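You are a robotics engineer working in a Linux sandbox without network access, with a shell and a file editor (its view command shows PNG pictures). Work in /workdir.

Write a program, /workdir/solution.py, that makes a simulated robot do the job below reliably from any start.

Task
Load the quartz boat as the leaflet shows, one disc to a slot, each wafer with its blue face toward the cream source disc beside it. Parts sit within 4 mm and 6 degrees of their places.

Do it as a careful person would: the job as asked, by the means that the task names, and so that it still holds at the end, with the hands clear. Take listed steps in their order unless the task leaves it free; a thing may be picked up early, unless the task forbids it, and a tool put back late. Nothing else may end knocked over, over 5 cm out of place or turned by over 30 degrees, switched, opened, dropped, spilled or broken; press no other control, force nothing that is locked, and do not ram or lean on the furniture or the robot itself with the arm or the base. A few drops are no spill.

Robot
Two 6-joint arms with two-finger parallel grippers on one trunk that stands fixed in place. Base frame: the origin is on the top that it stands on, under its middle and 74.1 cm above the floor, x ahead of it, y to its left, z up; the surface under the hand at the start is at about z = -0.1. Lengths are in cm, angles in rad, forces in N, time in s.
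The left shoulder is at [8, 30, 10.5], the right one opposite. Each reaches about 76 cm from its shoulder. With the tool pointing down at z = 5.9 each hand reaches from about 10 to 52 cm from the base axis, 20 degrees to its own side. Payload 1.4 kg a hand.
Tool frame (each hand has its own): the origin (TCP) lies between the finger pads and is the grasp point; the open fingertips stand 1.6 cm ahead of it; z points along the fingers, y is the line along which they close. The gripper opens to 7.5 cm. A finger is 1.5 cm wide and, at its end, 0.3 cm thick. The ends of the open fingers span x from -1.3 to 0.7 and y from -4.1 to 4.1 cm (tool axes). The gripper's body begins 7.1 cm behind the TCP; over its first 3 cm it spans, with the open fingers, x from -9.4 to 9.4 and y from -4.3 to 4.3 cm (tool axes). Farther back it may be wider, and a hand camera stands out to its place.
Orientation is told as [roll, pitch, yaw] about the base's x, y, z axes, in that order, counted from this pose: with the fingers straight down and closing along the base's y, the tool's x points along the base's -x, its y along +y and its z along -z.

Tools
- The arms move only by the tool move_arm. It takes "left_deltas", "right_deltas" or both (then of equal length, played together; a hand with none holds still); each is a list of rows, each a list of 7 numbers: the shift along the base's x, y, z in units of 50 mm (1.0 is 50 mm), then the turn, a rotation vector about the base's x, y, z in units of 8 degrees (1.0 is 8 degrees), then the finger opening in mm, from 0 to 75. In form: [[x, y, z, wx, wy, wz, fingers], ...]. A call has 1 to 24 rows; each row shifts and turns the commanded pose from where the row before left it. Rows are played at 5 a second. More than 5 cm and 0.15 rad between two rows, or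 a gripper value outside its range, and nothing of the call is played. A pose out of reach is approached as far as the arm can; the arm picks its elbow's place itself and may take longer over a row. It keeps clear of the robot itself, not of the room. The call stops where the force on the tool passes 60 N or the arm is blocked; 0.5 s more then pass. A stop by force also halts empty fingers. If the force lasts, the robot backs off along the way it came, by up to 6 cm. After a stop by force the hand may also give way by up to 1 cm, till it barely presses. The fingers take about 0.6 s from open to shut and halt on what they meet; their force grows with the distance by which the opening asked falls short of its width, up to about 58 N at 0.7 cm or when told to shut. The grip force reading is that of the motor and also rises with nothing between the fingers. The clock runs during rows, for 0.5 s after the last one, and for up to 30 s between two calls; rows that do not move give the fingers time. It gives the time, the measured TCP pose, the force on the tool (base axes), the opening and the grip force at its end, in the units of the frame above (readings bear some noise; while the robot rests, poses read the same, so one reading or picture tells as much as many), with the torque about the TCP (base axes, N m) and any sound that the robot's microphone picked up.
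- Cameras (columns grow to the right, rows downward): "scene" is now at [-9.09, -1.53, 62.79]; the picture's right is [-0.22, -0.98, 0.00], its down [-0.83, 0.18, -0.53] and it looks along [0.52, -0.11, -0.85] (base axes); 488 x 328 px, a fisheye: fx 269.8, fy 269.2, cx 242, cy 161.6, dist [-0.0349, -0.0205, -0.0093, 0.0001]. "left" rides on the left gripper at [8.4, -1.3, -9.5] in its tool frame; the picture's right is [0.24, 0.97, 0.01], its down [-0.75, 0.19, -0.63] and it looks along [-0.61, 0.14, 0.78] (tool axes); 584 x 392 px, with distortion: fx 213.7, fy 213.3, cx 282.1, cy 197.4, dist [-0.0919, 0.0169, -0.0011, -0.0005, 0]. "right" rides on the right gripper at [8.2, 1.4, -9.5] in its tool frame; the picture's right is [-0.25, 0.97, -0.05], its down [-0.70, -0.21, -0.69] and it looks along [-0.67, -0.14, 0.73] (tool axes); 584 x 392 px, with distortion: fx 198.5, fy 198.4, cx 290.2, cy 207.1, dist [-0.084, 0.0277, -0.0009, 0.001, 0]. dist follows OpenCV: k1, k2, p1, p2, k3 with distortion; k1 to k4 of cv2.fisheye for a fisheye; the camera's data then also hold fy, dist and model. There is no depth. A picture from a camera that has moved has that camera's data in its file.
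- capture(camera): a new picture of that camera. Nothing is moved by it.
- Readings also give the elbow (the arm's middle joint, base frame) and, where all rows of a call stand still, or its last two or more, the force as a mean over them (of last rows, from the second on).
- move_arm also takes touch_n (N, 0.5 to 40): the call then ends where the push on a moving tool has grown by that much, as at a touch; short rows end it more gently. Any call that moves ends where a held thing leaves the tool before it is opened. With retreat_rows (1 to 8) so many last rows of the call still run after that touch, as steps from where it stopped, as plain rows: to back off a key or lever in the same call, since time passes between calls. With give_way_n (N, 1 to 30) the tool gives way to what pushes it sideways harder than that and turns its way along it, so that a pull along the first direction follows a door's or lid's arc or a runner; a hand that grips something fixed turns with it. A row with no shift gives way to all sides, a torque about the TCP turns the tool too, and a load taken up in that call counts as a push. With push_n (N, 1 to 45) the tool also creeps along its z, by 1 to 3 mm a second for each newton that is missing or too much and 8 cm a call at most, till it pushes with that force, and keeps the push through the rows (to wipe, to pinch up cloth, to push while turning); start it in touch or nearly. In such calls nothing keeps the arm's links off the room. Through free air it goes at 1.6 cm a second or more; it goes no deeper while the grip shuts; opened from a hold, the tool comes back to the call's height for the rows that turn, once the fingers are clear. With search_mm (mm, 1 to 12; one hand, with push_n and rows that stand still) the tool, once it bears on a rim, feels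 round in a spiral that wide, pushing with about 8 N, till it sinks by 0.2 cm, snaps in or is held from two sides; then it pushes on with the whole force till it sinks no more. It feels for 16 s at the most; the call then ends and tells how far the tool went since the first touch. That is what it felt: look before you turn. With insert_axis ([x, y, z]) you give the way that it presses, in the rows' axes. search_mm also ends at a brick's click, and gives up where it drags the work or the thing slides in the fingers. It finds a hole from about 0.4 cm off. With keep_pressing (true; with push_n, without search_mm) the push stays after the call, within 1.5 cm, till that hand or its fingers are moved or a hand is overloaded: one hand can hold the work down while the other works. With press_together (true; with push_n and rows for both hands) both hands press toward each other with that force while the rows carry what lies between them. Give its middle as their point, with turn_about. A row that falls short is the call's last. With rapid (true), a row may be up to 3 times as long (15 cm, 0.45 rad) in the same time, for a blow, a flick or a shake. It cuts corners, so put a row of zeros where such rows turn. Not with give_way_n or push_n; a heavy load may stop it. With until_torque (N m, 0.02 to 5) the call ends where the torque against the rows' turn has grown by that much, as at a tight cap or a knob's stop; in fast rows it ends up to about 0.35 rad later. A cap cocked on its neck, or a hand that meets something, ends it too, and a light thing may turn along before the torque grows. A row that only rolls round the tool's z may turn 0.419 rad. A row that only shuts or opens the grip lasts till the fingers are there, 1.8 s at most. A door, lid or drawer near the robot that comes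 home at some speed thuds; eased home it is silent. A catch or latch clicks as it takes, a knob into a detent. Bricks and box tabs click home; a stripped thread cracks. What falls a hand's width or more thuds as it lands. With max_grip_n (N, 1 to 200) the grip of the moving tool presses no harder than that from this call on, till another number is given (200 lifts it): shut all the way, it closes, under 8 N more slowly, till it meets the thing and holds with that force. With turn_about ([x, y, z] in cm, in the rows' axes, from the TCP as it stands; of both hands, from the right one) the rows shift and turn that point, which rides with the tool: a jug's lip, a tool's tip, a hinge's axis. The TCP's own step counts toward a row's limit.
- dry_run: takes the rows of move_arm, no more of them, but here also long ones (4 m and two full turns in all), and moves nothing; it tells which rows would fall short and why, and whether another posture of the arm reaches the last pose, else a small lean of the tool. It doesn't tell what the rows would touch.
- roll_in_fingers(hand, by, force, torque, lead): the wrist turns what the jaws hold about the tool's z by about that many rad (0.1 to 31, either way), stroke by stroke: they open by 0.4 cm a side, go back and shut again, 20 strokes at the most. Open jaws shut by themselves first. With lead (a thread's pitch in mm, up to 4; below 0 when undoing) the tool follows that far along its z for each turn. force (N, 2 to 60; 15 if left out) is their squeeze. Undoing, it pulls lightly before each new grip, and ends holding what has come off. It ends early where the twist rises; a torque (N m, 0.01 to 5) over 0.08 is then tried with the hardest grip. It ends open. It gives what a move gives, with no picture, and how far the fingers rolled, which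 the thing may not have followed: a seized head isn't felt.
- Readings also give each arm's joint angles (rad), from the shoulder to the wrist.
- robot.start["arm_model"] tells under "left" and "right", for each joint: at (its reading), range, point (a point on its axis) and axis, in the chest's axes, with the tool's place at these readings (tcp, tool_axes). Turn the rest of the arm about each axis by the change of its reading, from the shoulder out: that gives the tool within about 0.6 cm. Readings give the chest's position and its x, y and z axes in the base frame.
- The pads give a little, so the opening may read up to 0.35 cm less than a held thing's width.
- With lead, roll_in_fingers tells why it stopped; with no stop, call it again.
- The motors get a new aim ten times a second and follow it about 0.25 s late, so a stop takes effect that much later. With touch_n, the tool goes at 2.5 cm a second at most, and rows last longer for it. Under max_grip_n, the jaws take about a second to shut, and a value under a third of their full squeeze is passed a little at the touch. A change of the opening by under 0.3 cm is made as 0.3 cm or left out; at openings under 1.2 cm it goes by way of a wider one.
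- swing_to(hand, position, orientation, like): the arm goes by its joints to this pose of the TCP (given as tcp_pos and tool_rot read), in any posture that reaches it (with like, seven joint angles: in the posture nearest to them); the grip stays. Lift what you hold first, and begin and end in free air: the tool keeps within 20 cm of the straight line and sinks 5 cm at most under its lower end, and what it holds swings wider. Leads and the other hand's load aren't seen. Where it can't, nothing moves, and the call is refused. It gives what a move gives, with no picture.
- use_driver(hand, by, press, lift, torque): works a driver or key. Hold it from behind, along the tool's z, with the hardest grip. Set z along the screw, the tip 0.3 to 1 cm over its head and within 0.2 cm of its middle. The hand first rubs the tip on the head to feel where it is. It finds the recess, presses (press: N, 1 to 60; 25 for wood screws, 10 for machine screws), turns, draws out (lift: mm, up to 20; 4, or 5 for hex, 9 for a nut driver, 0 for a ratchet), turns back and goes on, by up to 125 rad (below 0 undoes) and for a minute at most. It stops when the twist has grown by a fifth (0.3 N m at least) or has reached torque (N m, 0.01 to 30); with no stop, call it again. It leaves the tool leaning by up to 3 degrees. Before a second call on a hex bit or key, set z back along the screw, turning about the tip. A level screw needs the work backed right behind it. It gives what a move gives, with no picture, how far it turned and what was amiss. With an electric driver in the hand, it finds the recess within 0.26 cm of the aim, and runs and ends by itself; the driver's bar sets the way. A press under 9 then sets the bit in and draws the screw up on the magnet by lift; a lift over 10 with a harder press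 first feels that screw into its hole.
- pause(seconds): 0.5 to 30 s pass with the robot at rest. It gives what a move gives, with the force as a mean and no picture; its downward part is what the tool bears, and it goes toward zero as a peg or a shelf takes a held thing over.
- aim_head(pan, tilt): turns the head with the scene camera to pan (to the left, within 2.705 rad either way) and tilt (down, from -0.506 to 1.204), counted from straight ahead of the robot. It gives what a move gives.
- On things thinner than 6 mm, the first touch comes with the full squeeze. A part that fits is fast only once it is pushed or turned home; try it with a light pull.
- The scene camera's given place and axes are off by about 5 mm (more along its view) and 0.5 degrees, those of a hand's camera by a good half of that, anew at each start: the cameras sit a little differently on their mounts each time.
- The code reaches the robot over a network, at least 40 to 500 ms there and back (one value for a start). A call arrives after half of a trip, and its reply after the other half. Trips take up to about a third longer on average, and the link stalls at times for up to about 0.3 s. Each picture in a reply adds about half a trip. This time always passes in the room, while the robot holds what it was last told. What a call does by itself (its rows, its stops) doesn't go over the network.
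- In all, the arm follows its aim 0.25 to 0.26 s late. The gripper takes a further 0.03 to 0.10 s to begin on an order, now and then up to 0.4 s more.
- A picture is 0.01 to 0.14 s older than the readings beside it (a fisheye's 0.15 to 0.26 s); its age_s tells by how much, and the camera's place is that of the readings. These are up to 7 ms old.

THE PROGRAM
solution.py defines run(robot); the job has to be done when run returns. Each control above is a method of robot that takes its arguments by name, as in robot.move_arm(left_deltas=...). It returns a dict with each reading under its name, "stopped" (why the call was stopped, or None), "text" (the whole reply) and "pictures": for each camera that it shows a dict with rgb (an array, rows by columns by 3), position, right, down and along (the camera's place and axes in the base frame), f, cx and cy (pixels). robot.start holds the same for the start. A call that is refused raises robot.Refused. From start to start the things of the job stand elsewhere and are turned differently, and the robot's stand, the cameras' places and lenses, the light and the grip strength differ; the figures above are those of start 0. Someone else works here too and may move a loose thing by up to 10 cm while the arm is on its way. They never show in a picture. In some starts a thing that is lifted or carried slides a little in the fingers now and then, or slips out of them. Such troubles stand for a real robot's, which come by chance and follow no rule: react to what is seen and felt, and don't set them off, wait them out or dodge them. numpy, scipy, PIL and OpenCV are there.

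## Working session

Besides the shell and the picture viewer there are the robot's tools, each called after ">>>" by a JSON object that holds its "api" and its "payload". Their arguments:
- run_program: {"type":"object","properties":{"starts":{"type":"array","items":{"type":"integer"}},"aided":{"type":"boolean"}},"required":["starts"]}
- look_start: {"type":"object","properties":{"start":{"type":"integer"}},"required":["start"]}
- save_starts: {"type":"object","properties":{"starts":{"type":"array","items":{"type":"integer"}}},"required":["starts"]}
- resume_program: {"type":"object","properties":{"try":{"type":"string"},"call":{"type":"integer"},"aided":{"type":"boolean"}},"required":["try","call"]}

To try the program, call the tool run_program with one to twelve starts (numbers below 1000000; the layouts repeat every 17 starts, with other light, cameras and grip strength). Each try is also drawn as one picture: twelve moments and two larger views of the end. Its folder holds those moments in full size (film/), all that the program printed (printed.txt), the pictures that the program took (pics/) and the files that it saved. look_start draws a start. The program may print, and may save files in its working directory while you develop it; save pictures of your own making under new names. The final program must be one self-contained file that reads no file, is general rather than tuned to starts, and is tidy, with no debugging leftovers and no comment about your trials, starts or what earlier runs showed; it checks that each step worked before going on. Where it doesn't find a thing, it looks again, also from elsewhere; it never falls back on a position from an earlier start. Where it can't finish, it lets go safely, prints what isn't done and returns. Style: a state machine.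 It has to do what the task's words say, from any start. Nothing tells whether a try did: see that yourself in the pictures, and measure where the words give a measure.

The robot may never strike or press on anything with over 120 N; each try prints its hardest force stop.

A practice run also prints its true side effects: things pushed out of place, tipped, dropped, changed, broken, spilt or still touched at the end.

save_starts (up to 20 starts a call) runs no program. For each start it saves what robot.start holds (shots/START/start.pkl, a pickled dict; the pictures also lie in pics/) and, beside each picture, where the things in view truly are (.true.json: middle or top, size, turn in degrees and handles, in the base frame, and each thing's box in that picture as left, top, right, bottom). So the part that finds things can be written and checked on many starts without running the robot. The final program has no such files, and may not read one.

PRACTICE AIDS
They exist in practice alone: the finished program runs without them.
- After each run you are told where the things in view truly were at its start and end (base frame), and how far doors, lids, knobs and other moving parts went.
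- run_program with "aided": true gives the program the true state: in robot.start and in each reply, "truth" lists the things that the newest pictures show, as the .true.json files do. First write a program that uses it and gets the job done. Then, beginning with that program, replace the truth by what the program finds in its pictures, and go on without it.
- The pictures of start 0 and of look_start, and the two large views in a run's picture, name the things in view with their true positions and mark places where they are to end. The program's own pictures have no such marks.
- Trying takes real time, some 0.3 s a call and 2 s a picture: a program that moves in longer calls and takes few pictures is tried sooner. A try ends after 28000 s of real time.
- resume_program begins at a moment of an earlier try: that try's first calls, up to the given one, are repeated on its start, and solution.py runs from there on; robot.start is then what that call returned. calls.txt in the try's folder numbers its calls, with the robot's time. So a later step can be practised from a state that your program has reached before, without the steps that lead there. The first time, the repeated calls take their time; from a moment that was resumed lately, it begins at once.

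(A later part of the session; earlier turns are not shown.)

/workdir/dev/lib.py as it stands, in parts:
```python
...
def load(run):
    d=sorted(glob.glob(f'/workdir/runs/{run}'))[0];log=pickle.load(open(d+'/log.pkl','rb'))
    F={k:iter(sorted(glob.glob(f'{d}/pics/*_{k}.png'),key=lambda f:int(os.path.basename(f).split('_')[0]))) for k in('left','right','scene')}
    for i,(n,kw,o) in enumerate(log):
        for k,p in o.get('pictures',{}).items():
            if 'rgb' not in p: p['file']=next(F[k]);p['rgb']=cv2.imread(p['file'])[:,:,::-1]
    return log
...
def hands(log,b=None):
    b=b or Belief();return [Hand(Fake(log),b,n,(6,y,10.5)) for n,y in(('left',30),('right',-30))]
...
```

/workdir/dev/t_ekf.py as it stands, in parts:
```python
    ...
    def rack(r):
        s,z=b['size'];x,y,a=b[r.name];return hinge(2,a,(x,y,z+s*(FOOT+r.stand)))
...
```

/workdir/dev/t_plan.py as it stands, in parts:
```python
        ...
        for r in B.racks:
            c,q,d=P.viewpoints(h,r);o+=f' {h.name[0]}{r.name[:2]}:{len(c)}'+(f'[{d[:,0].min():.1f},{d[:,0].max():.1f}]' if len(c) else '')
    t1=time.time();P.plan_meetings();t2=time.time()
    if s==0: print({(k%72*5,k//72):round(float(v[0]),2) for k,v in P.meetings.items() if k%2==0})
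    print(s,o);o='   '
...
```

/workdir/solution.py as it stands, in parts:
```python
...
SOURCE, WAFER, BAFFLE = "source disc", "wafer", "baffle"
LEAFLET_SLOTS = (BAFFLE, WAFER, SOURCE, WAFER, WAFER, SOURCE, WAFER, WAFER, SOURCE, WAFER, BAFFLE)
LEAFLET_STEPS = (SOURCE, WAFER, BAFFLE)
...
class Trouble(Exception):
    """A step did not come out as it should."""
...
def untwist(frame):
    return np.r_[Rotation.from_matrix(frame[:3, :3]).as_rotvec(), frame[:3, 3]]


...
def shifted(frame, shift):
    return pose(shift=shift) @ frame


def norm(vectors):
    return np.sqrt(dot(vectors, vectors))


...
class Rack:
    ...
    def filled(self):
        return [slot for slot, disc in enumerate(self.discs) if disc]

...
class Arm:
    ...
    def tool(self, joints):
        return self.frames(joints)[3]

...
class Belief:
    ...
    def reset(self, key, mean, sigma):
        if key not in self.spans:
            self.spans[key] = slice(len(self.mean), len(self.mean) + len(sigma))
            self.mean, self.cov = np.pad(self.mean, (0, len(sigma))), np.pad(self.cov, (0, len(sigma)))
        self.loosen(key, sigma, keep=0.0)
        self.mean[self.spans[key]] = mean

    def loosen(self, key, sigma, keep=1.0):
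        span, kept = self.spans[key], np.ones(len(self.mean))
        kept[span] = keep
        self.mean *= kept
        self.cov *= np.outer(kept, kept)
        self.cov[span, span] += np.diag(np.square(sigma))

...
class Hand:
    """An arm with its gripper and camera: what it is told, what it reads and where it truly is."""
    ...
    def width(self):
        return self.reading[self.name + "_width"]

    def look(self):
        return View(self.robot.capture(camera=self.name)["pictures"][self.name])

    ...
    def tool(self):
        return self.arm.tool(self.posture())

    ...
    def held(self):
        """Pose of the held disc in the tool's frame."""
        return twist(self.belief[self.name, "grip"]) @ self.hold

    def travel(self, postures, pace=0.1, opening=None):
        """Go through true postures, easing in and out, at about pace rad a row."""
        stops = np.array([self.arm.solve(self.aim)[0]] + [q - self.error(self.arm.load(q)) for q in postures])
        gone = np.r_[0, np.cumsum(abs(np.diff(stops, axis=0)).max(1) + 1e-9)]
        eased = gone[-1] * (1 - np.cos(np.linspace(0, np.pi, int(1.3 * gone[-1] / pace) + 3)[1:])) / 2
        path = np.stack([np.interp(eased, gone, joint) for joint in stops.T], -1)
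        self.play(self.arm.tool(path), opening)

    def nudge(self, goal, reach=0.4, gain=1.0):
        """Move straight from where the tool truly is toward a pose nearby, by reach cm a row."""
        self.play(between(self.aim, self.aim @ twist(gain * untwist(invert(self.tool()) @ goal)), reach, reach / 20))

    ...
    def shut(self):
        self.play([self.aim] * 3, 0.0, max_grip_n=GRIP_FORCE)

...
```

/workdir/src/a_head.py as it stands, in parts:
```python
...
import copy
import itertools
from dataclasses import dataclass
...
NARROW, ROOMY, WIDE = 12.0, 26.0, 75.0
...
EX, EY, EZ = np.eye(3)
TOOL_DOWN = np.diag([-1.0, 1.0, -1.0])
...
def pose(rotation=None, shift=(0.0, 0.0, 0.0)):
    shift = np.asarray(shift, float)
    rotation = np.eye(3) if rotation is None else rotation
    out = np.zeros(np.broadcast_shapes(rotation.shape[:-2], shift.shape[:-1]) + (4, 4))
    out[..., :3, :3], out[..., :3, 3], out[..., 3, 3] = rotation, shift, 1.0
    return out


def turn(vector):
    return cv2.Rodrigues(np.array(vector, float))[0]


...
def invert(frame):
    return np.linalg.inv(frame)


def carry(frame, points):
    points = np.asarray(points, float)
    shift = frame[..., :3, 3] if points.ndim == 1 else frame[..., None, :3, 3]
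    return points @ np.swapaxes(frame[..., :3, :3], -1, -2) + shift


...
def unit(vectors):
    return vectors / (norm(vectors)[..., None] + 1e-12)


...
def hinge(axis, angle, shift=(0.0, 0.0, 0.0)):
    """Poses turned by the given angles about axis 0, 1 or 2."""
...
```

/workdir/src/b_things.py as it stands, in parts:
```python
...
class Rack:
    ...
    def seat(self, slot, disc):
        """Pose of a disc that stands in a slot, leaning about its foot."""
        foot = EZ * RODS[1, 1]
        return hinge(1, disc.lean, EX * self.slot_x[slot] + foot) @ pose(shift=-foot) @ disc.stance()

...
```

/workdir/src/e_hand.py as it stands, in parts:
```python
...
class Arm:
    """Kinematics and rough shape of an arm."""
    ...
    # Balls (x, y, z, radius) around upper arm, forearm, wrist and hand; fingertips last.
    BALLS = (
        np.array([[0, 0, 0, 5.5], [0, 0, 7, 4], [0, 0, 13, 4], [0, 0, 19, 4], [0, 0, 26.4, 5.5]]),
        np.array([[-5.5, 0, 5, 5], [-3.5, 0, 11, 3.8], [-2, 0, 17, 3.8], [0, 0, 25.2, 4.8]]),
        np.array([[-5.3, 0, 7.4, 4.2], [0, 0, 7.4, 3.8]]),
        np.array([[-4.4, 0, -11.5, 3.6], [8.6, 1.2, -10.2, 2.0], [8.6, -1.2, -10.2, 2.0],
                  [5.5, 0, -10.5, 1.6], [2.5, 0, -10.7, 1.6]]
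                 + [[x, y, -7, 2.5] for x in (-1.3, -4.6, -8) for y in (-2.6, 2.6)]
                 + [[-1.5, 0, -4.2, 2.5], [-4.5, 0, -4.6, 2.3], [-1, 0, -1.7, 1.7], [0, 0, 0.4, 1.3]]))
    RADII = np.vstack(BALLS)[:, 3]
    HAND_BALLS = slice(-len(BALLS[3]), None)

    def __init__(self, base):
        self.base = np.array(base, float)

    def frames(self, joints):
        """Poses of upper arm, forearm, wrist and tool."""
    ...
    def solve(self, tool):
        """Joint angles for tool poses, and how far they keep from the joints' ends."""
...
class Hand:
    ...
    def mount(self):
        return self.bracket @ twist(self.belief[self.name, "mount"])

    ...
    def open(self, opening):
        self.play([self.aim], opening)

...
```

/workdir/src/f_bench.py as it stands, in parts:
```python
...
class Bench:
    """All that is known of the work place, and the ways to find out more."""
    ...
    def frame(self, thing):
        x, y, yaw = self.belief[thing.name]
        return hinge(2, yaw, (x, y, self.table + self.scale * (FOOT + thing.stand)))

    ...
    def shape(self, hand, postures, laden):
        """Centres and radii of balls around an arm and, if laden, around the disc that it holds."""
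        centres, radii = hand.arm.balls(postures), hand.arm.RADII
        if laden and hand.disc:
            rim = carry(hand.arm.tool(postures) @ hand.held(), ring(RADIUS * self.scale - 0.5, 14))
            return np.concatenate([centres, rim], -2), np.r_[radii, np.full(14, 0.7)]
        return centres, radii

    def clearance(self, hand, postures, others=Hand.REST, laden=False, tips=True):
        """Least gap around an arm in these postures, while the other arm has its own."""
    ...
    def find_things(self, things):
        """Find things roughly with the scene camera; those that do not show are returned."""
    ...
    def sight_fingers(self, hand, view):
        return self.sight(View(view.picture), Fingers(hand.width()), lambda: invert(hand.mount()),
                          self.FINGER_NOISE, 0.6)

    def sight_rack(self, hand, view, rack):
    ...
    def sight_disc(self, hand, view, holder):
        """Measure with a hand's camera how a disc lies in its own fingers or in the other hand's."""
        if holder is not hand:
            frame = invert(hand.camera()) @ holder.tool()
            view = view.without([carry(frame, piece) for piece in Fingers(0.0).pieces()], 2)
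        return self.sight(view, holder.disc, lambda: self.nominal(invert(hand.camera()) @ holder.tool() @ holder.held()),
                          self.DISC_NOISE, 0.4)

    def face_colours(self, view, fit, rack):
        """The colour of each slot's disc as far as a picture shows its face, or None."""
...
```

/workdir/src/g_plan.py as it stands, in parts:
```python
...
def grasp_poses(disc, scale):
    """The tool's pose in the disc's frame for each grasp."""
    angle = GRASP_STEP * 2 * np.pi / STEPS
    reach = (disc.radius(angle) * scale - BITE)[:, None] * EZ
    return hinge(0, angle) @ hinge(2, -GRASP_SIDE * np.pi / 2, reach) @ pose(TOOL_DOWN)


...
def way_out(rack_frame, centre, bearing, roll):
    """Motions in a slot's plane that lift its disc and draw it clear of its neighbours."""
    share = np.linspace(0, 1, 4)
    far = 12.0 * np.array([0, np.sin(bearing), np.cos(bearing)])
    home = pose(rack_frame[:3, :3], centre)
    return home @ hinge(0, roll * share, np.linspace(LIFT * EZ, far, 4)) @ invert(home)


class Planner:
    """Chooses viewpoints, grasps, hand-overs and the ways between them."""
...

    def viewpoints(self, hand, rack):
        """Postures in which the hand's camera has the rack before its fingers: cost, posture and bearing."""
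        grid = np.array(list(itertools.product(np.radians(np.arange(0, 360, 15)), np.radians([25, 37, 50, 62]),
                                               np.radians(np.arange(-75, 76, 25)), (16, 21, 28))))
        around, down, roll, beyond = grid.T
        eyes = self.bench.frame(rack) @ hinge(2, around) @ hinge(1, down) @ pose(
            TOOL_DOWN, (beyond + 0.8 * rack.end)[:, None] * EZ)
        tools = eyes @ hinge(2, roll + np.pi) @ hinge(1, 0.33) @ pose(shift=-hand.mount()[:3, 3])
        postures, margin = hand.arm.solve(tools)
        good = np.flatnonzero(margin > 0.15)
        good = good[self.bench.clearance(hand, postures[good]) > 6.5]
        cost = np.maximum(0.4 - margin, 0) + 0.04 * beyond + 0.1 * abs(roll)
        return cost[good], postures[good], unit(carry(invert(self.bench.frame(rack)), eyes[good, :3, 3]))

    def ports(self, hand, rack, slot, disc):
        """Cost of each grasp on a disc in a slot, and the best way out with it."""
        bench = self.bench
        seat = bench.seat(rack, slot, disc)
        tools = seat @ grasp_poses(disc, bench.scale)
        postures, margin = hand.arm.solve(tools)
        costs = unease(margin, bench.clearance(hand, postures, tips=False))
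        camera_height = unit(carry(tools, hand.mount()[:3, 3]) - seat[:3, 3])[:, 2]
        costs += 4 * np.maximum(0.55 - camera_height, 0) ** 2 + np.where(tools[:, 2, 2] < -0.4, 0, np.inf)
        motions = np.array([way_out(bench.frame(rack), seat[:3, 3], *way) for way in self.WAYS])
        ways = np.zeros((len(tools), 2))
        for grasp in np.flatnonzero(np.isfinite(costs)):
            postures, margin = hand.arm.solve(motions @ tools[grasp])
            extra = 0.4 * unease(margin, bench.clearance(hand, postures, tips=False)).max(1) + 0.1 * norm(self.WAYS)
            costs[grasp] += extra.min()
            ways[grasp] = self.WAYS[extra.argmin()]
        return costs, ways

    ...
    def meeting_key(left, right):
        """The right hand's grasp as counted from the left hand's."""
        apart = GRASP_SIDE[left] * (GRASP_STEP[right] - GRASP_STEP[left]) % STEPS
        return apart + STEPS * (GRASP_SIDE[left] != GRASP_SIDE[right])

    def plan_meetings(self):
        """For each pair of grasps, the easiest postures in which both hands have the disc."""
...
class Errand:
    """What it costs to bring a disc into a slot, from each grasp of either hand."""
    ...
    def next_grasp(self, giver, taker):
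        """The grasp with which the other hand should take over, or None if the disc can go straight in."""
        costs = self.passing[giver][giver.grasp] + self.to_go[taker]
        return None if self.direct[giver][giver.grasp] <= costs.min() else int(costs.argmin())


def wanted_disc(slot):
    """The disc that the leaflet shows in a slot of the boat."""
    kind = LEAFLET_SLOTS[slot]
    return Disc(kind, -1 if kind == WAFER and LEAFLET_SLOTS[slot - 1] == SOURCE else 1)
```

```bash
cd /workdir && export OMP_NUM_THREADS=1 OPENBLAS_NUM_THREADS=1 && python - <<'E'
s=open('src/e_hand.py').read()
s=s.replace("[[-1.5, 0, -4.2, 2.5], [-4.5, 0, -4.6, 2.3],","[[-4.5, 0, -4.6, 2.3], [-1.5, 0, -4.2, 2.5],")
open('src/e_hand.py','w').write(s)
s=open('src/g_plan.py').read()
a=s.index("    def viewpoints");b=s.index("    def ports")
s=s[:a]+'''    def viewpoints(self, hand, rack, berth):
        """Postures in which the hand's camera has the rack beside its fingers: cost, posture and bearing."""
        around, down, roll, lean, beyond = np.array(list(itertools.product(
            np.radians(np.arange(0, 360, 15)), np.radians([15, 28, 40, 52, 64]),
            np.radians(np.arange(-90, 91, 30)), (0.15, 0.3, 0.42), (14, 17, 21, 28)))).T
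        eyes = self.bench.frame(rack) @ hinge(2, around) @ hinge(1, down) @ pose(
            TOOL_DOWN, (beyond + 0.8 * rack.end)[:, None] * EZ)
        tools = eyes @ hinge(2, roll + np.pi) @ hinge(1, lean) @ pose(shift=-hand.mount()[:3, 3])
        postures, margin = hand.arm.solve(tools)
        good = np.flatnonzero(margin > 0.12)
        good = good[self.bench.clearance(hand, postures[good]) > berth]
        cost = np.maximum(0.3 - margin, 0) + 0.03 * abs(beyond - 17) + 0.05 * abs(roll) + abs(lean - 0.3)
        return cost[good], postures[good], unit(carry(invert(self.bench.frame(rack)), eyes[good, :3, 3]))

'''+s[b:]
open('src/g_plan.py','w').write(s)
E
sed -i 's/P.viewpoints(h,r)/P.viewpoints(h,r,6.5 if r is B.boat else 3.5)/; s/if s==0: print/if 0: print/' dev/t_plan.py; python dev/t_plan.py $(seq 0 16) | cut -c1-250
```

```text
0  lbo:596[-0.9,-0.0] lbl:149[-0.9,-0.2] lwh:276[-0.7,0.5] rbo:783[-0.5,0.9] rbl:899[-0.9,0.2] rwh:554[0.0,0.9]
    |0 0.1 R |1 0.4 L15* |2 0.1 R |3 3.3 L15*R-125L-30 |4 1.1 L20* |5 0.1 R |6 3.5 L5*R95*L-45* |7 3.4 L20*R-85L50 |8 0.1 R |9 3.6 L30*R170*L-50* |10 0.1 R [0. 1. 1.]
1  lbo:298[-0.9,-0.2] lbl:4[-0.6,-0.4] lwh:406[-0.6,0.1] rbo:417[-0.7,0.6] rbl:1166[-0.9,0.1] rwh:630[-0.2,0.9]
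    |0 0.3 R |1 1.9 L-55*R35* |2 0.4 R |3 4.1 R5*L-125R-30 |4 0.3 R10* |5 0.5 R |6 3.2 R20*L-110R-20 |7 0.0 R30* |8 0.6 R |9 3.2 R15*L-115R-25 |10 0.9 R [0. 1. 1.]
2  lbo:624[-0.8,0.6] lbl:736[-0.9,0.6] lwh:987[-0.2,0.9] rbo:510[-0.0,0.9] rbl:546[-0.2,0.9] rwh:83[0.4,0.9]
    |0 0.1 L |1 0.1 L30* |2 0.1 L |3 3.3 L25*R-110L-20 |4 0.1 L25* |5 0.1 L |6 1.8 L35R-55* |7 0.1 L25* |8 0.1 L |9 1.7 L55R-55* |10 0.1 R [0. 1. 1.]
3  lbo:223[-0.8,0.3] lbl:830[-0.9,0.0] lwh:239[-0.5,0.7] rbo:427[-0.2,0.9] rbl:502[-0.5,0.9] rwh:44[0.3,0.9]
    |0 0.3 L |1 0.1 L20* |2 0.4 L |3 3.3 L15*R-120L-25 |4 0.1 L15* |5 0.6 L |6 3.3 L10*R-120L-25 |7 0.4 L5* |8 0.2 R |9 3.5 L0*R-135L-15 |10 0.1 R [0. 1. 1.]
4  lbo:759[-0.9,0.3] lbl:469[-0.9,-0.3] lwh:174[-0.3,0.8] rbo:660[-0.3,0.9] rbl:780[-0.8,0.7] rwh:416[0.2,0.9]
    |0 0.3 R |1 0.1 L25* |2 0.1 R |3 3.1 L50*R-50 |4 0.1 L20* |5 0.1 R |6 3.3 L15*R-120L-25 |7 3.4 L10*R-100L30* |8 0.0 R |9 3.7 L0*R-125L-30 |10 0.0 R [0. 1. 1.]
5  lbo:796[-0.9,0.3] lbl:219[-0.9,0.2] lwh:828[-0.8,0.6] rbo:822[-0.3,0.9] rbl:734[-0.6,0.9] rwh:340[-0.0,0.9]
    |0 0.2 R |1 0.1 L25* |2 0.1 R |3 3.2 L50*R-55 |4 0.1 L25* |5 0.1 R |6 3.1 L50*R-55 |7 0.1 L30* |8 0.1 R |9 3.1 L55*R-50 |10 0.1 R [0. 1. 1.]
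6  lbo:624[-0.9,0.2] lbl:177[-0.9,-0.4] lwh:221[-0.3,0.8] rbo:608[-0.2,0.9] rbl:924[-0.9,0.6] rwh:428[0.2,0.9]
    |0 0.1 R |1 0.1 L25* |2 0.1 R |3 1.9 L30*R-60* |4 0.1 L20* |5 0.1 R |6 3.3 L10*R-130L-30 |7 3.4 L5*R-110L30* |8 0.1 R |9 3.5 L0*R-140L-30 |10 0.1 R [0. 1. 1.]
7  lbo:150[-0.7,0.5] lbl:1007[-0.9,0.6] lwh:562[-0.1,0.9] rbo:298[0.2,0.9] rbl:1176[-0.2,0.9] rwh:0
    |0 0.1 L |1 0.6 L10* |2 0.1 L |3 0.3 L-15 |4 0.6 L10* |5 0.1 L |6 0.4 L-15 |7 0.7 L5* |8 0.1 L |9 0.5 L-15 |10 0.1 L [0. 1. 1.]
8  lbo:636[-0.9,0.2] lbl:200[-0.9,0.0] lwh:153[-0.7,0.5] rbo:852[-0.5,0.9] rbl:1056[-0.8,0.7] rwh:644[0.1,0.9]
    |0 0.1 R |1 1.0 L10* |2 0.0 R |3 3.4 L5*R-125L-30 |4 3.4 L5*R-100L30* |5 0.0 R |6 3.5 L5*R-125L-35 |7 3.7 L10*R-95L40* |8 0.0 R |9 4.0 L5*R95*L-45* |10 0.0 R [0. 1. 1.]
9  lbo:525[-0.9,0.2] lbl:32[-0.8,-0.0] lwh:375[-0.9,0.1] rbo:362[-0.2,0.9] rbl:827[-0.6,0.9] rwh:747[-0.1,0.9]
    |0 0.1 R |1 0.1 L25* |2 0.1 R |3 1.9 L35*R-55* |4 0.3 L35* |5 0.1 R |6 1.3 R0 |7 0.3 R20* |8 0.1 R |9 1.1 R0 |10 0.1 R [0. 1. 1.]
10  lbo:569[-0.8,0.6] lbl:917[-0.9,0.2] lwh:1225[-0.7,0.8] rbo:462[0.1,0.9] rbl:787[-0.4,0.9] rwh:3[0.4,0.9]
    |0 0.0 L |1 0.0 L30* |2 0.1 L |3 3.2 L20*R-110L-15 |4 0.0 L30* |5 0.1 L |6 2.2 L35*R-55* |7 0.0 L30* |8 0.1 L |9 2.1 L35*R-55* |10 0.2 L [0. 1. 1.]
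11  lbo:558[-0.9,0.2] lbl:96[-0.9,-0.4] lwh:732[-0.9,0.2] rbo:688[-0.4,0.9] rbl:1102[-0.9,0.5] rwh:711[-0.6,0.9]
    |0 0.1 R |1 0.1 L25* |2 0.1 R |3 1.8 L55R-35 |4 0.1 L30* |5 0.1 R |6 2.1 R35*L-55* |7 0.2 R35* |8 0.1 R |9 1.9 R35*L-55* |10 0.1 R [0. 1. 1.]
12  lbo:269[-0.9,0.2] lbl:553[-0.8,0.6] lwh:141[-0.5,0.6] rbo:429[-0.2,0.9] rbl:901[-0.2,0.9] rwh:196[0.3,0.9]
    |0 0.3 L |1 0.1 L15* |2 0.3 L |3 3.4 L10*R-120L-25 |4 0.3 L10* |5 0.2 R |6 3.5 L5*R-125L-25 |7 0.6 L10* |8 0.1 R |9 3.5 L5*R-125L-30 |10 0.1 R [0. 1. 1.]
13  lbo:472[-0.9,0.3] lbl:92[-0.9,-0.4] lwh:1059[-0.9,0.6] rbo:390[-0.1,0.9] rbl:723[-0.8,0.6] rwh:616[-0.2,0.9]
    |0 0.1 R |1 0.1 L25* |2 0.1 R |3 1.8 L35*R-55* |4 0.1 L25* |5 0.1 R |6 1.9 L35*R-55* |7 0.1 L30* |8 0.1 R |9 2.0 L40*R-50* |10 0.1 R [0. 1. 1.]
14  lbo:472[-0.9,-0.0] lbl:33[-0.9,-0.2] lwh:838[-0.7,0.8] rbo:411[-0.4,0.8] rbl:842[-0.7,0.7] rwh:614[0.2,0.9]
    |0 0.1 R |1 0.1 L30* |2 0.0 R |3 2.9 L50*R-50 |4 0.3 L35* |5 0.0 R |6 2.9 L50*R-50 |7 2.1 L55* |8 0.0 R |9 3.3 L55*R-45 |10 0.0 R [0. 1. 1.]
15  lbo:507[-0.9,-0.0] lbl:70[-0.9,-0.2] lwh:380[-0.8,0.5] rbo:591[-0.4,0.9] rbl:1053[-0.9,0.6] rwh:674[-0.0,0.9]
    |0 0.1 R |1 0.2 L20* |2 0.0 R |3 3.3 L15*R-120L-30 |4 0.6 L25* |5 0.0 R |6 3.5 L25*R165*L-55* |7 1.3 L40* |8 0.0 R |9 3.4 L40*R-60 |10 0.1 R [0. 1. 1.]
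16  lbo:643[-0.9,0.2] lbl:58[-0.9,0.0] lwh:727[-0.6,0.8] rbo:693[-0.4,0.9] rbl:1049[-0.7,0.8] rwh:756[0.2,0.9]
    |0 0.1 R |1 0.1 L30* |2 0.0 R |3 3.1 L50*R-55 |4 0.1 L30* |5 0.0 R |6 3.5 L40*R-60 |7 1.4 L45* |8 0.0 R |9 3.7 L40*R-60 |10 0.0 R [0. 1. 1.]
```

```bash
cd /workdir && export OMP_NUM_THREADS=1 OPENBLAS_NUM_THREADS=1 && cat > src/h_job.py <<'E'
# ---------------------------------------------------------------- the job

class State(enum.Enum):
    LOCATE, SURVEY, IDENTIFY, CHOOSE, PICK, CARRY, HAND_OVER, PLACE, INSPECT, RECOVER, GIVE_UP, DONE = range(12)


def misfit(hand, goal, ahead):
    """How far a spot ahead of the TCP is off its goal: across the fingers' plane, and within it."""
    step = untwist(invert(hand.tool()) @ goal)
    x, y, z = step[3:] + np.cross(step[:3], ahead * EZ)
    return np.array([abs(y) + 3.5 * norm(step[[0, 2]]), np.hypot(x, z) + 2 * abs(step[1])])


class Job:
    """The state machine: each state's method does its step, checks it and names the next state."""

    def __init__(self, robot):
        self.bench = Bench(robot)
        self.belief, self.planner = self.bench.belief, Planner(self.bench)
        self.hand = self.source = self.errand = None

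    def run(self):
        state = State.LOCATE
        while state is not State.DONE:
            try:
                state = getattr(self, state.name.lower())()
            except Trouble as trouble:
                print(f"{state.name}: {trouble}")
                state = State.DONE

    def locate(self):
        for hand in self.bench.hands:
            start = hand.posture()
            hand.travel([start - (0, 0.25, 0, 0, 0, 0), np.r_[start[0], Hand.REST[1:]], Hand.REST], opening=WIDE)
        if self.bench.find_things([*self.bench.racks, self.bench.leaflet]):
            raise Trouble("things not found")
        return State.SURVEY

    def survey(self):
        """Let each hand see the boat from unlike postures, which tells the arm's errors."""
        bench = self.bench
        for hand in bench.hands:
            visited = []
            for _ in range(6):
                costs, postures, bearings = self.planner.viewpoints(hand, bench.boat, 5.0 if visited else 7.0)
                costs += np.maximum(abs(bearings[:, 0]) - 0.4, 0)
                if visited:
                    costs -= np.minimum(norm(postures[:, None] - visited).min(1), 1.2)
                visited.append(postures[costs.argmin()])
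                self.planner.go(hand, visited[-1])
                view = bench.look(hand)
                bench.sight_fingers(hand, view)
                bench.sight_rack(hand, view, bench.boat)
            self.planner.go(hand, Hand.REST, NARROW)
        return State.IDENTIFY

    def identify(self):
        bench = self.bench
        for rack in bench.cassettes:
            faces = []
            for side in (0.0, -0.6, 0.6):
                hand, view, fit = self.view_rack(rack, side)
                if not fit:
                    raise Trouble(f"{rack.name} not seen")
                faces.append(list(bench.face_colours(view, fit, rack)))
            for slot in rack.filled():
                back, front = faces[1][slot], faces[2][slot]
                log(rack.name, slot, back, front)
            if rack.tone is BLUISH:
                level = [np.mean([f[slot][0] for f in faces[1:] if f[slot] is not None]) for slot in rack.filled()]
                for slot in np.argsort(level)[:2]:
                    rack.discs[slot].kind = BAFFLE
        self.planner.plan_meetings()
        return State.CHOOSE

    def view_rack(self, rack, side):
        """Look at a rack from above, leaning this far toward its x, with the hand that does it best."""
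        options = []
        for hand in self.bench.hands:
            costs, postures, bearings = self.planner.viewpoints(hand, rack, 3.5)
            costs += 2 * abs(bearings[:, 0] - side) + 0.5 * abs(bearings[:, 2] - 0.7)
            options += [(costs.min(), hand, postures[costs.argmin()])] if len(costs) else []
        _, hand, posture = min(options, key=lambda option: option[0])
        self.move_alone(hand, posture)
        view = self.bench.look(hand)
        return hand, view, self.bench.sight_rack(hand, view, rack)

    def move_alone(self, hand, posture, opening=None):
        other = self.bench.other(hand)
        if norm(other.posture() - Hand.REST) > 0.2:
            self.planner.go(other, Hand.REST)
        self.planner.go(hand, posture, opening)

    def choose(self):
        bench = self.bench
        for kind in LEAFLET_STEPS:
            errands = [Errand(self.planner, bench.boat, slot, wanted_disc(slot))
                       for slot, disc in enumerate(bench.boat.discs) if not disc and LEAFLET_SLOTS[slot] == kind]
            sources = [(rack, slot) for rack in bench.cassettes for slot in rack.filled() if rack.discs[slot].kind == kind]
            if not errands or not sources:
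                continue
            ports = [[self.planner.ports(hand, rack, slot, rack.discs[slot])[0] for hand in bench.hands]
                     for rack, slot in sources]
            costs = np.minimum(np.array(ports)[:, None] + [[errand.to_go[hand] for hand in bench.hands]
                                                           for errand in errands], 1e3)
            i, j = min(zip(*linear_sum_assignment(costs.min((2, 3)))))
            k, grasp = np.unravel_index(costs[i, j].argmin(), costs.shape[2:])
            self.source, self.errand, self.hand = sources[i], errands[j], bench.hands[k]
            self.hand.grasp = int(grasp)
            return State.PICK
        return State.INSPECT

    def line_up(self, hand, goal, check, ahead, allowed, tries=5):
        """Move toward goal() and look, till the picture shows the hand there."""
        for _ in range(tries):
            for gain in (1.0, 0.8, 0.8, 0.8):
                if (misfit(hand, goal(), ahead) < 0.75 * np.array(allowed)).all():
                    break
                hand.nudge(goal(), gain=gain)
            check(self.bench.look(hand))
            if (misfit(hand, goal(), ahead) < allowed).all():
                return
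        raise Trouble(f"the {hand.name} hand does not line up")

    def take(self, hand, disc):
        hand.shut()
        hand.disc, hand.hold = disc, invert(grasp_poses(disc, self.bench.scale)[hand.grasp])
        self.belief.reset((hand.name, "grip"), 0.0, [0.02, 0.01, 0.02, 0.2, 0.04, 0.2])

    def pick(self):
        bench, hand, (rack, slot) = self.bench, self.hand, self.source
        disc = rack.discs[slot]
        way = self.planner.ports(hand, rack, slot, disc)[1][hand.grasp]

        def grasp():
            return bench.seat(rack, slot, disc) @ grasp_poses(disc, bench.scale)[hand.grasp]

        def check(view):
            if not bench.sight_rack(hand, view, rack):
                raise Trouble(f"the {rack.name} is not where it was")

        path = hand.arm.solve(way_out(bench.frame(rack), bench.seat(rack, slot, disc)[:3, 3], *way) @ grasp())[0]
        self.move_alone(hand, path[1], NARROW)
        check(bench.look(hand))
        self.line_up(hand, lambda: shifted(grasp(), 1.5 * EZ) @ pose(shift=-1.5 * EZ), check, 1.0, (0.2, 0.4))
        self.line_up(hand, grasp, check, 1.0, (0.12, 0.2))
        self.take(hand, disc)
        rack.discs[slot] = None
        self.check_hold(hand, rack)
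        path = way_out(bench.frame(rack), bench.seat(rack, slot, disc)[:3, 3], *way) @ grasp()
        hand.nudge(path[0], 0.3)
        self.check_hold(hand, rack)
        hand.travel(hand.arm.solve(path[1:])[0], 0.05)
        self.check_hold(hand, rack)
        return State.CARRY

    def check_hold(self, hand, rack=None, view=None):
        view = view or self.bench.look(hand)
        self.belief.loosen((hand.name, "grip"), [0.005, 0.005, 0.005, 0.04, 0.0, 0.04])
        if not self.bench.sight_disc(hand, view, hand):
            log("disc not seen")
        if rack and not self.bench.sight_rack(hand, view, rack) and rack is self.bench.boat:
            raise Trouble(f"the {rack.name} is not where it was")

    def carry(self):
        return State.PLACE if self.errand.next_grasp(self.hand, self.bench.other(self.hand)) is None else State.HAND_OVER

    def hand_over(self):
        bench, giver = self.bench, self.hand
        taker, disc = bench.other(giver), giver.disc
        taker.grasp = self.errand.next_grasp(giver, taker)
        postures = self.planner.meetings[self.planner.meeting_key(*(hand.grasp for hand in bench.hands))][1]

        def grasp():
            return giver.tool() @ giver.held() @ grasp_poses(disc, bench.scale)[taker.grasp]

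        def check(view):
            if not bench.sight_disc(taker, view, giver):
                log("taker does not see disc")

        self.move_alone(giver, postures[bench.hands.index(giver)])
        self.check_hold(giver)
        self.planner.go(taker, taker.arm.solve(grasp() @ BACK_OFF)[0], ROOMY)
        self.line_up(taker, lambda: grasp() @ pose(shift=-3.0 * EZ), check, 1.0, (0.4, 0.5))
        self.line_up(taker, grasp, check, 1.0, (0.12, 0.2))
        self.take(taker, disc)
        self.check_hold(taker)
        giver.open(ROOMY)
        giver.disc, self.hand = None, taker
        giver.nudge(giver.tool() @ BACK_OFF, 0.8)
        self.check_hold(taker)
        return State.CARRY

    def place(self):
        bench, hand, errand = self.bench, self.hand, self.errand
        rack, slot, disc = errand.rack, errand.slot, hand.disc
        costs, ways = errand.ports[hand]
        if disc.kind != WAFER:
            hand.grasp = int(costs.argmin())
            hand.hold = invert(grasp_poses(disc, bench.scale)[hand.grasp])

        def above(height):
            return lambda: shifted(bench.seat(rack, slot, errand.wanted), height * EZ) @ invert(hand.held())

        def path():
            centre = bench.seat(rack, slot, errand.wanted)[:3, 3]
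            return hand.arm.solve(way_out(bench.frame(rack), centre, *ways[hand.grasp]) @ above(0.0)())[0]

        def check(view):
            self.check_hold(hand, rack, view)

        self.move_alone(hand, path()[-1])
        check(bench.look(hand))
        hand.travel(path()[-2::-1], 0.05)
        self.line_up(hand, above(1.5), check, 5.5, (0.11, 0.25), 7)
        self.line_up(hand, above(0.6), check, 5.5, (0.14, 0.2))
        self.line_up(hand, above(0.08), check, 5.5, (0.16, 0.16))
        hand.open(NARROW)
        hand.disc, rack.discs[slot] = None, errand.wanted
        bench.sight_rack(hand, bench.look(hand), rack)
        hand.nudge(shifted(hand.tool(), 1.5 * EZ) @ pose(shift=-2.0 * EZ), 0.5)
        bench.sight_rack(hand, bench.look(hand), rack)
        hand.travel(path()[2:3], 0.08)
        return State.CHOOSE

    def inspect(self):
        for side in (-0.5, 0.5):
            hand, view, fit = self.view_rack(self.bench.boat, side)
        for hand in self.bench.hands:
            self.planner.go(hand, Hand.REST)
        return State.DONE


def run(robot):
    Job(robot).run()
E
cat > dev/wrap.py <<'E'

# ================= development wrapper
import pickle as _pk, time as _time, traceback as _tb
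np.set_printoptions(suppress=True,linewidth=250,precision=2)
_L=[];_F=[];_R=None;_DEG=np.repeat([57.3,1],3)
def log(*a): _L.append(f'{len(_R.log)-1} '+' '.join(str(x) for x in a))
class _Rec:
    def __init__(s,robot):
        s._r=robot;s.start=robot.start;s.Refused=robot.Refused;s.log=[('start',{},s._slim(robot.start))]
    def _slim(s,o):
        o=dict(o);o['pictures']={k:{a:b for a,b in p.items() if a!='rgb'} for k,p in o.get('pictures',{}).items()};return o
    def __getattr__(s,n):
        def f(**kw):
            o=getattr(s._r,n)(**kw);s.log.append((n,kw,s._slim(o)))
            for p in o.get('pictures',{}).values(): p['call']=len(s.log)-1
            odd=[(k,o[k]) for k in o if k not in s.start and k not in('taken','truth')]
            if o.get('stopped') or odd: log('!!',o.get('stopped'),odd)
            return o
        return f
_locate=locate
def locate(view,shape,guesses,spread,*a,**k):
    f=_locate(view,shape,guesses,spread,*a,**k);d=untwist(invert(guesses[0])@f.frame);nm=getattr(shape,'name',getattr(shape,'kind','fingers'))
    log('  fit',nm,f.count,f'{f.support:.2f} chi {np.sqrt(d@np.linalg.solve(spread,d)):.1f}',d*_DEG,'sd',np.sqrt(np.diag(f.spread))*_DEG)
    _F.append(dict(call=view.picture.get('call'),name=nm,frame=f.frame,marks=getattr(f,'marks',None),met=getattr(f,'met',None),guesses=guesses,spread=spread,support=f.support,count=f.count,post=f.spread,
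       hidden=np.packbits(view.hidden>.5),discs=[x and dict(x.__dict__) for x in getattr(shape,'discs',())]))
    return f
_misfit=misfit
def misfit(hand,goal,ahead):
    m=_misfit(hand,goal,ahead);s=untwist(invert(hand.tool())@goal);s[3:]+=np.cross(s[:3],ahead*EZ)
    line=f'    {hand.name[0]} off {m} {s*_DEG} F {hand.reading[hand.name+"_wrist_force"]}'
    if not _L[-1].endswith(line): log(line)
    return m
def _patch(name):
    g=getattr(Job,name)
    def f(s):
        h=s.hand;log('==',name.upper(),*( (h.name,h.grasp,s.source and (s.source[0].name,s.source[1]),'->',s.errand and s.errand.slot) if h and name in('pick','place','hand_over') else ()))
        r=g(s)
        if s.hand and s.hand.disc: log('   grip',s.belief[s.hand.name,'grip']*_DEG,'w',s.hand.width(),s.hand.reading[s.hand.name+'_grasp_force'])
        if name=='place': log('   leans',np.degrees([d.lean if d else np.nan for d in s.bench.boat.discs]).round(1))
        if name in('locate','identify'): log('   ',{t.name:s.belief[t.name]*[1,1,57.3] for t in s.bench.racks+[s.bench.leaflet] if t.name in s.belief.spans},s.bench.scale,s.bench.table)
        return r
    setattr(Job,name,f)
for _s in State:
    if hasattr(Job,_s.name.lower()): _patch(_s.name.lower())
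_print=print
def print(*a,**k):
    _print(*a,**k)
    if _R: log('PRINT',*a)
_run=run
def run(robot):
    global _R
    _R=_Rec(robot);t0=_time.process_time()
    try: _run(_R)
    except BaseException: log(_tb.format_exc());raise
    finally:
        log('cpu',_time.process_time()-t0)
        _pk.dump(_R.log,open('log.pkl','wb'));_pk.dump(_F,open('fits.pkl','wb'));open('log.txt','w').write('\n'.join(_L)+'\n')
E
cat > dev/build.sh <<'E'
cd /workdir && cat src/*.py dev/wrap.py > solution.py && python -c "import solution"
E
sh dev/build.sh
```

```text
Traceback (most recent call last):
  File "<string>", line 1, in <module>
    import solution
  File "/workdir/solution.py", line 1097, in <module>
    class State(enum.Enum):
                ^^^^
NameError: name 'enum' is not defined. Did you forget to import 'enum'?
```

>>> {"api": "run_program", "payload": {"starts": [5], "aided": true}}

```text
start 5: the program crashed; ended at 0 s after 0 calls; force stops 0; side effects: none; picture: runs/007_start5/film.png
truly, at the start (base frame, cm): carbide baffle middle [30.1, -37.7, 5.0], turned -35.0 degrees; device wafer middle [36.8, 26.3, 4.9], turned 21.0 degrees; source disc middle [31.3, -36.0, 5.0], turned -35.0 degrees; device wafer middle [36.1, 28.3, 4.9], turned 21.0 degrees; device wafer middle [35.4, 30.2, 4.9], turned 21.0 degrees; source disc middle [32.4, -34.3, 5.0], turned -35.0 degrees; device wafer middle [34.6, 32.1, 4.9], turned 21.0 degrees; device wafer middle [33.9, 34.1, 4.9], turned 21.0 degrees; source disc middle [33.6, -32.6, 5.0], turned -35.0 degrees; device wafer middle [33.2, 36.0, 4.9], turned 21.0 degrees; carbide baffle middle [34.8, -30.9, 5.0], turned -35.0 degrees; transfer cassette middle [35.0, 31.1, 1.4], turned -69.0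 degrees; transfer cassette middle [32.4, -34.3, 1.4], turned -125.0 degrees; quartz boat middle [36.3, -4.2, 2.2], turned -93.0 degrees; leaflet middle [63.1, 0.3, 11.6], turned -82.0 degrees; wafer carrier middle [65.9, -60.2, -0.2], turned -90.0 degrees
truly, at the end (base frame, cm): carbide baffle middle [30.1, -37.7, 5.0], turned -35.0 degrees; device wafer middle [36.8, 26.3, 4.9], turned 21.0 degrees; source disc middle [31.3, -36.0, 5.0], turned -35.0 degrees; device wafer middle [36.1, 28.3, 4.9], turned 21.0 degrees; device wafer middle [35.4, 30.2, 4.9], turned 21.0 degrees; source disc middle [32.4, -34.3, 5.0], turned -35.0 degrees; device wafer middle [34.6, 32.1, 4.9], turned 21.0 degrees; device wafer middle [33.9, 34.1, 4.9], turned 21.0 degrees; source disc middle [33.6, -32.6, 5.0], turned -35.0 degrees; device wafer middle [33.2, 36.0, 4.9], turned 21.0 degrees; carbide baffle middle [34.8, -30.9, 5.0], turned -35.0 degrees; transfer cassette middle [35.0, 31.1, 1.4], turned -69.0 degrees; transfer cassette middle [32.4, -34.3, 1.4], turned -125.0 degrees; quartz boat middle [36.3, -4.2, 2.2], turned -93.0 degrees; leaflet middle [63.1, 0.3, 11.6], turned -82.0 degrees; wafer carrier middle [65.9, -60.2, -0.2], turned -90.0 degrees
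Traceback (most recent call last):
  File "solution.py", line 1097, in <module>
    class State(enum.Enum):
                ^^^^
NameError: name 'enum' is not defined. Did you forget to import 'enum'?
```

```bash
cd /workdir && export OMP_NUM_THREADS=1 OPENBLAS_NUM_THREADS=1 && sed -i 's/^import itertools/import enum\nimport itertools/' src/a_head.py && cat > dev/mock.py <<'E'
"""Kinematic mock: perfect sight, checks logic, limits and clearance."""
exec(open('dev/lib.py').read())
LAY=pickle.load(open('tmp/lay.pkl','rb'));LOG=load('006_start0')
def log(*a): pass
class Mock:
    class Refused(Exception): pass
    def __init__(s):
        s.start=LOG[0][2];s.o=dict(s.start);s.t=0;s.calls=0;s.pics=0;s.worst=(9,)
        s.T={h:pose(Rotation.from_euler('xyz',s.o[h+'_tool_rot']).as_matrix()@TOOL_DOWN,s.o[h+'_tcp_pos']) for h in('left','right')}
    def capture(s,camera): s.pics+=1;return s.start
    def aim_head(s,**k): return s.o
    def move_arm(s,**k):
        s.o=dict(s.o);s.calls+=1
        for h in s.T:
            A=Arm((6,30 if h=='left' else -30,10.5))
            for r in k.get(h+'_deltas',[]):
                r=np.array(r);assert norm(r[:3])<=1 and norm(r[3:6])*8<8.59 and len(k[h+'_deltas'])<=24
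                s.T[h]=pose(turn(np.radians(r[3:6]*8))@s.T[h][:3,:3],s.T[h][:3,3]+5*r[:3]);s.t+=.2;s.o[h+'_width']=r[6]/10
                s.worst=min(s.worst,(round(float(A.solve(s.T[h])[1]),2),s.calls))
            s.o[h+'_tcp_pos']=s.T[h][:3,3];s.o[h+'_tool_rot']=Rotation.from_matrix(s.T[h][:3,:3]@TOOL_DOWN).as_euler('xyz')
        s.t+=.8;return s.o
def locate(view,shape,guesses,spread,*a,**k):
    f=Fit(view,shape,guesses[0],spread);f.count=100;f.support=1;f.spread=spread*.1;return f
def find_things(B,things):
    for t,k in zip((B.boat,*B.cassettes,B.leaflet),('boat','b','w','leaflet')): B.belief.reset(t.name,[*L[k][:2],np.radians(L[k][2])],[1,1,.1])
    B.belief.reset('scale',L['s'],[.01]);B.belief.reset('table',L['z'],[1]);return []
Bench.find_things=find_things
exec(open('dev/mock_extra.py').read())
for s in map(int,sys.argv[1:]):
    L=dict(LAY[s%17]);t0=time.time()
    if 'leaflet' not in L: L['leaflet']=(*carry(hinge(2,np.radians(L['boat'][2]),(*L['boat'][:2],0)),(0,15,0))[:2],L['boat'][2])
    if s>16: g=np.random.default_rng(s);L['s']=g.uniform(.92,1.04);L['z']=g.uniform(-1.2,.6)
    R=Mock();J=Job(R);J.run();print(s,len(J.bench.boat.filled()),round(R.t),R.calls,R.pics,R.worst,round(time.time()-t0))
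E
cat > dev/mock_extra.py <<'E'
Bench.face_colours=lambda B,v,f,r:[np.full(3,20. if i in(0,4) else 150.) for i in range(len(r.discs))]
E
python dev/mock.py 5 0 7 1 2>&1 | tail -20
```

```text
5 11 624 229 169 (0.11, 2) 12
0 11 752 267 184 (0.11, 2) 14
7 11 548 201 154 (0.11, 2) 12
1 11 778 275 189 (0.08, 252) 14
```

```bash
cd /workdir && sh dev/build.sh
```

```text
(no output)
```

>>> {"api": "run_program", "payload": {"starts": [5], "aided": true}}

```text
start 5: the program ran to its end; ended at 560 s after 318 calls; force stops 0; side effects: the hand isn't clear of db wafer1; picture: runs/008_start5/film.png
truly, at the start (base frame, cm): carbide baffle middle [30.1, -37.7, 5.0], turned -35.0 degrees; device wafer middle [36.8, 26.3, 4.9], turned 21.0 degrees; source disc middle [31.3, -36.0, 5.0], turned -35.0 degrees; device wafer middle [36.1, 28.3, 4.9], turned 21.0 degrees; device wafer middle [35.4, 30.2, 4.9], turned 21.0 degrees; source disc middle [32.4, -34.3, 5.0], turned -35.0 degrees; device wafer middle [34.6, 32.1, 4.9], turned 21.0 degrees; device wafer middle [33.9, 34.1, 4.9], turned 21.0 degrees; source disc middle [33.6, -32.6, 5.0], turned -35.0 degrees; device wafer middle [33.2, 36.0, 4.9], turned 21.0 degrees; carbide baffle middle [34.8, -30.9, 5.0], turned -35.0 degrees; transfer cassette middle [35.0, 31.1, 1.4], turned -69.0 degrees; transfer cassette middle [32.4, -34.3, 1.4], turned -125.0 degrees; quartz boat middle [36.3, -4.2, 2.2], turned -93.0 degrees; leaflet middle [63.1, 0.3, 11.6], turned -82.0 degrees; wafer carrier middle [65.9, -60.2, -0.2], turned -90.0 degrees
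truly, at the end (base frame, cm): carbide baffle middle [30.1, -37.7, 5.0], turned -35.0 degrees; device wafer middle [36.8, 26.3, 4.9], turned 21.0 degrees; source disc middle [36.6, 3.5, 5.8], turned -2.0 degrees; device wafer middle [36.1, 28.3, 4.9], turned 21.0 degrees; device wafer middle [36.5, 1.5, 5.7], turned 178.0 degrees; device wafer middle [36.7, 5.6, 5.7], turned -2.0 degrees; source disc middle [36.1, -8.8, 5.8], turned -2.0 degrees; device wafer middle [36.2, -6.8, 5.7], turned -2.0 degrees; transfer cassette middle [35.0, 31.1, 1.4], turned -69.0 degrees; quartz boat middle [36.3, -4.2, 2.2], turned -92.0 degrees; leaflet middle [63.1, 0.3, 11.6], turned -82.0 degrees; transfer cassette middle [32.4, -34.3, 1.4], turned -125.0 degrees
PICK: the white cassette is not where it was
```

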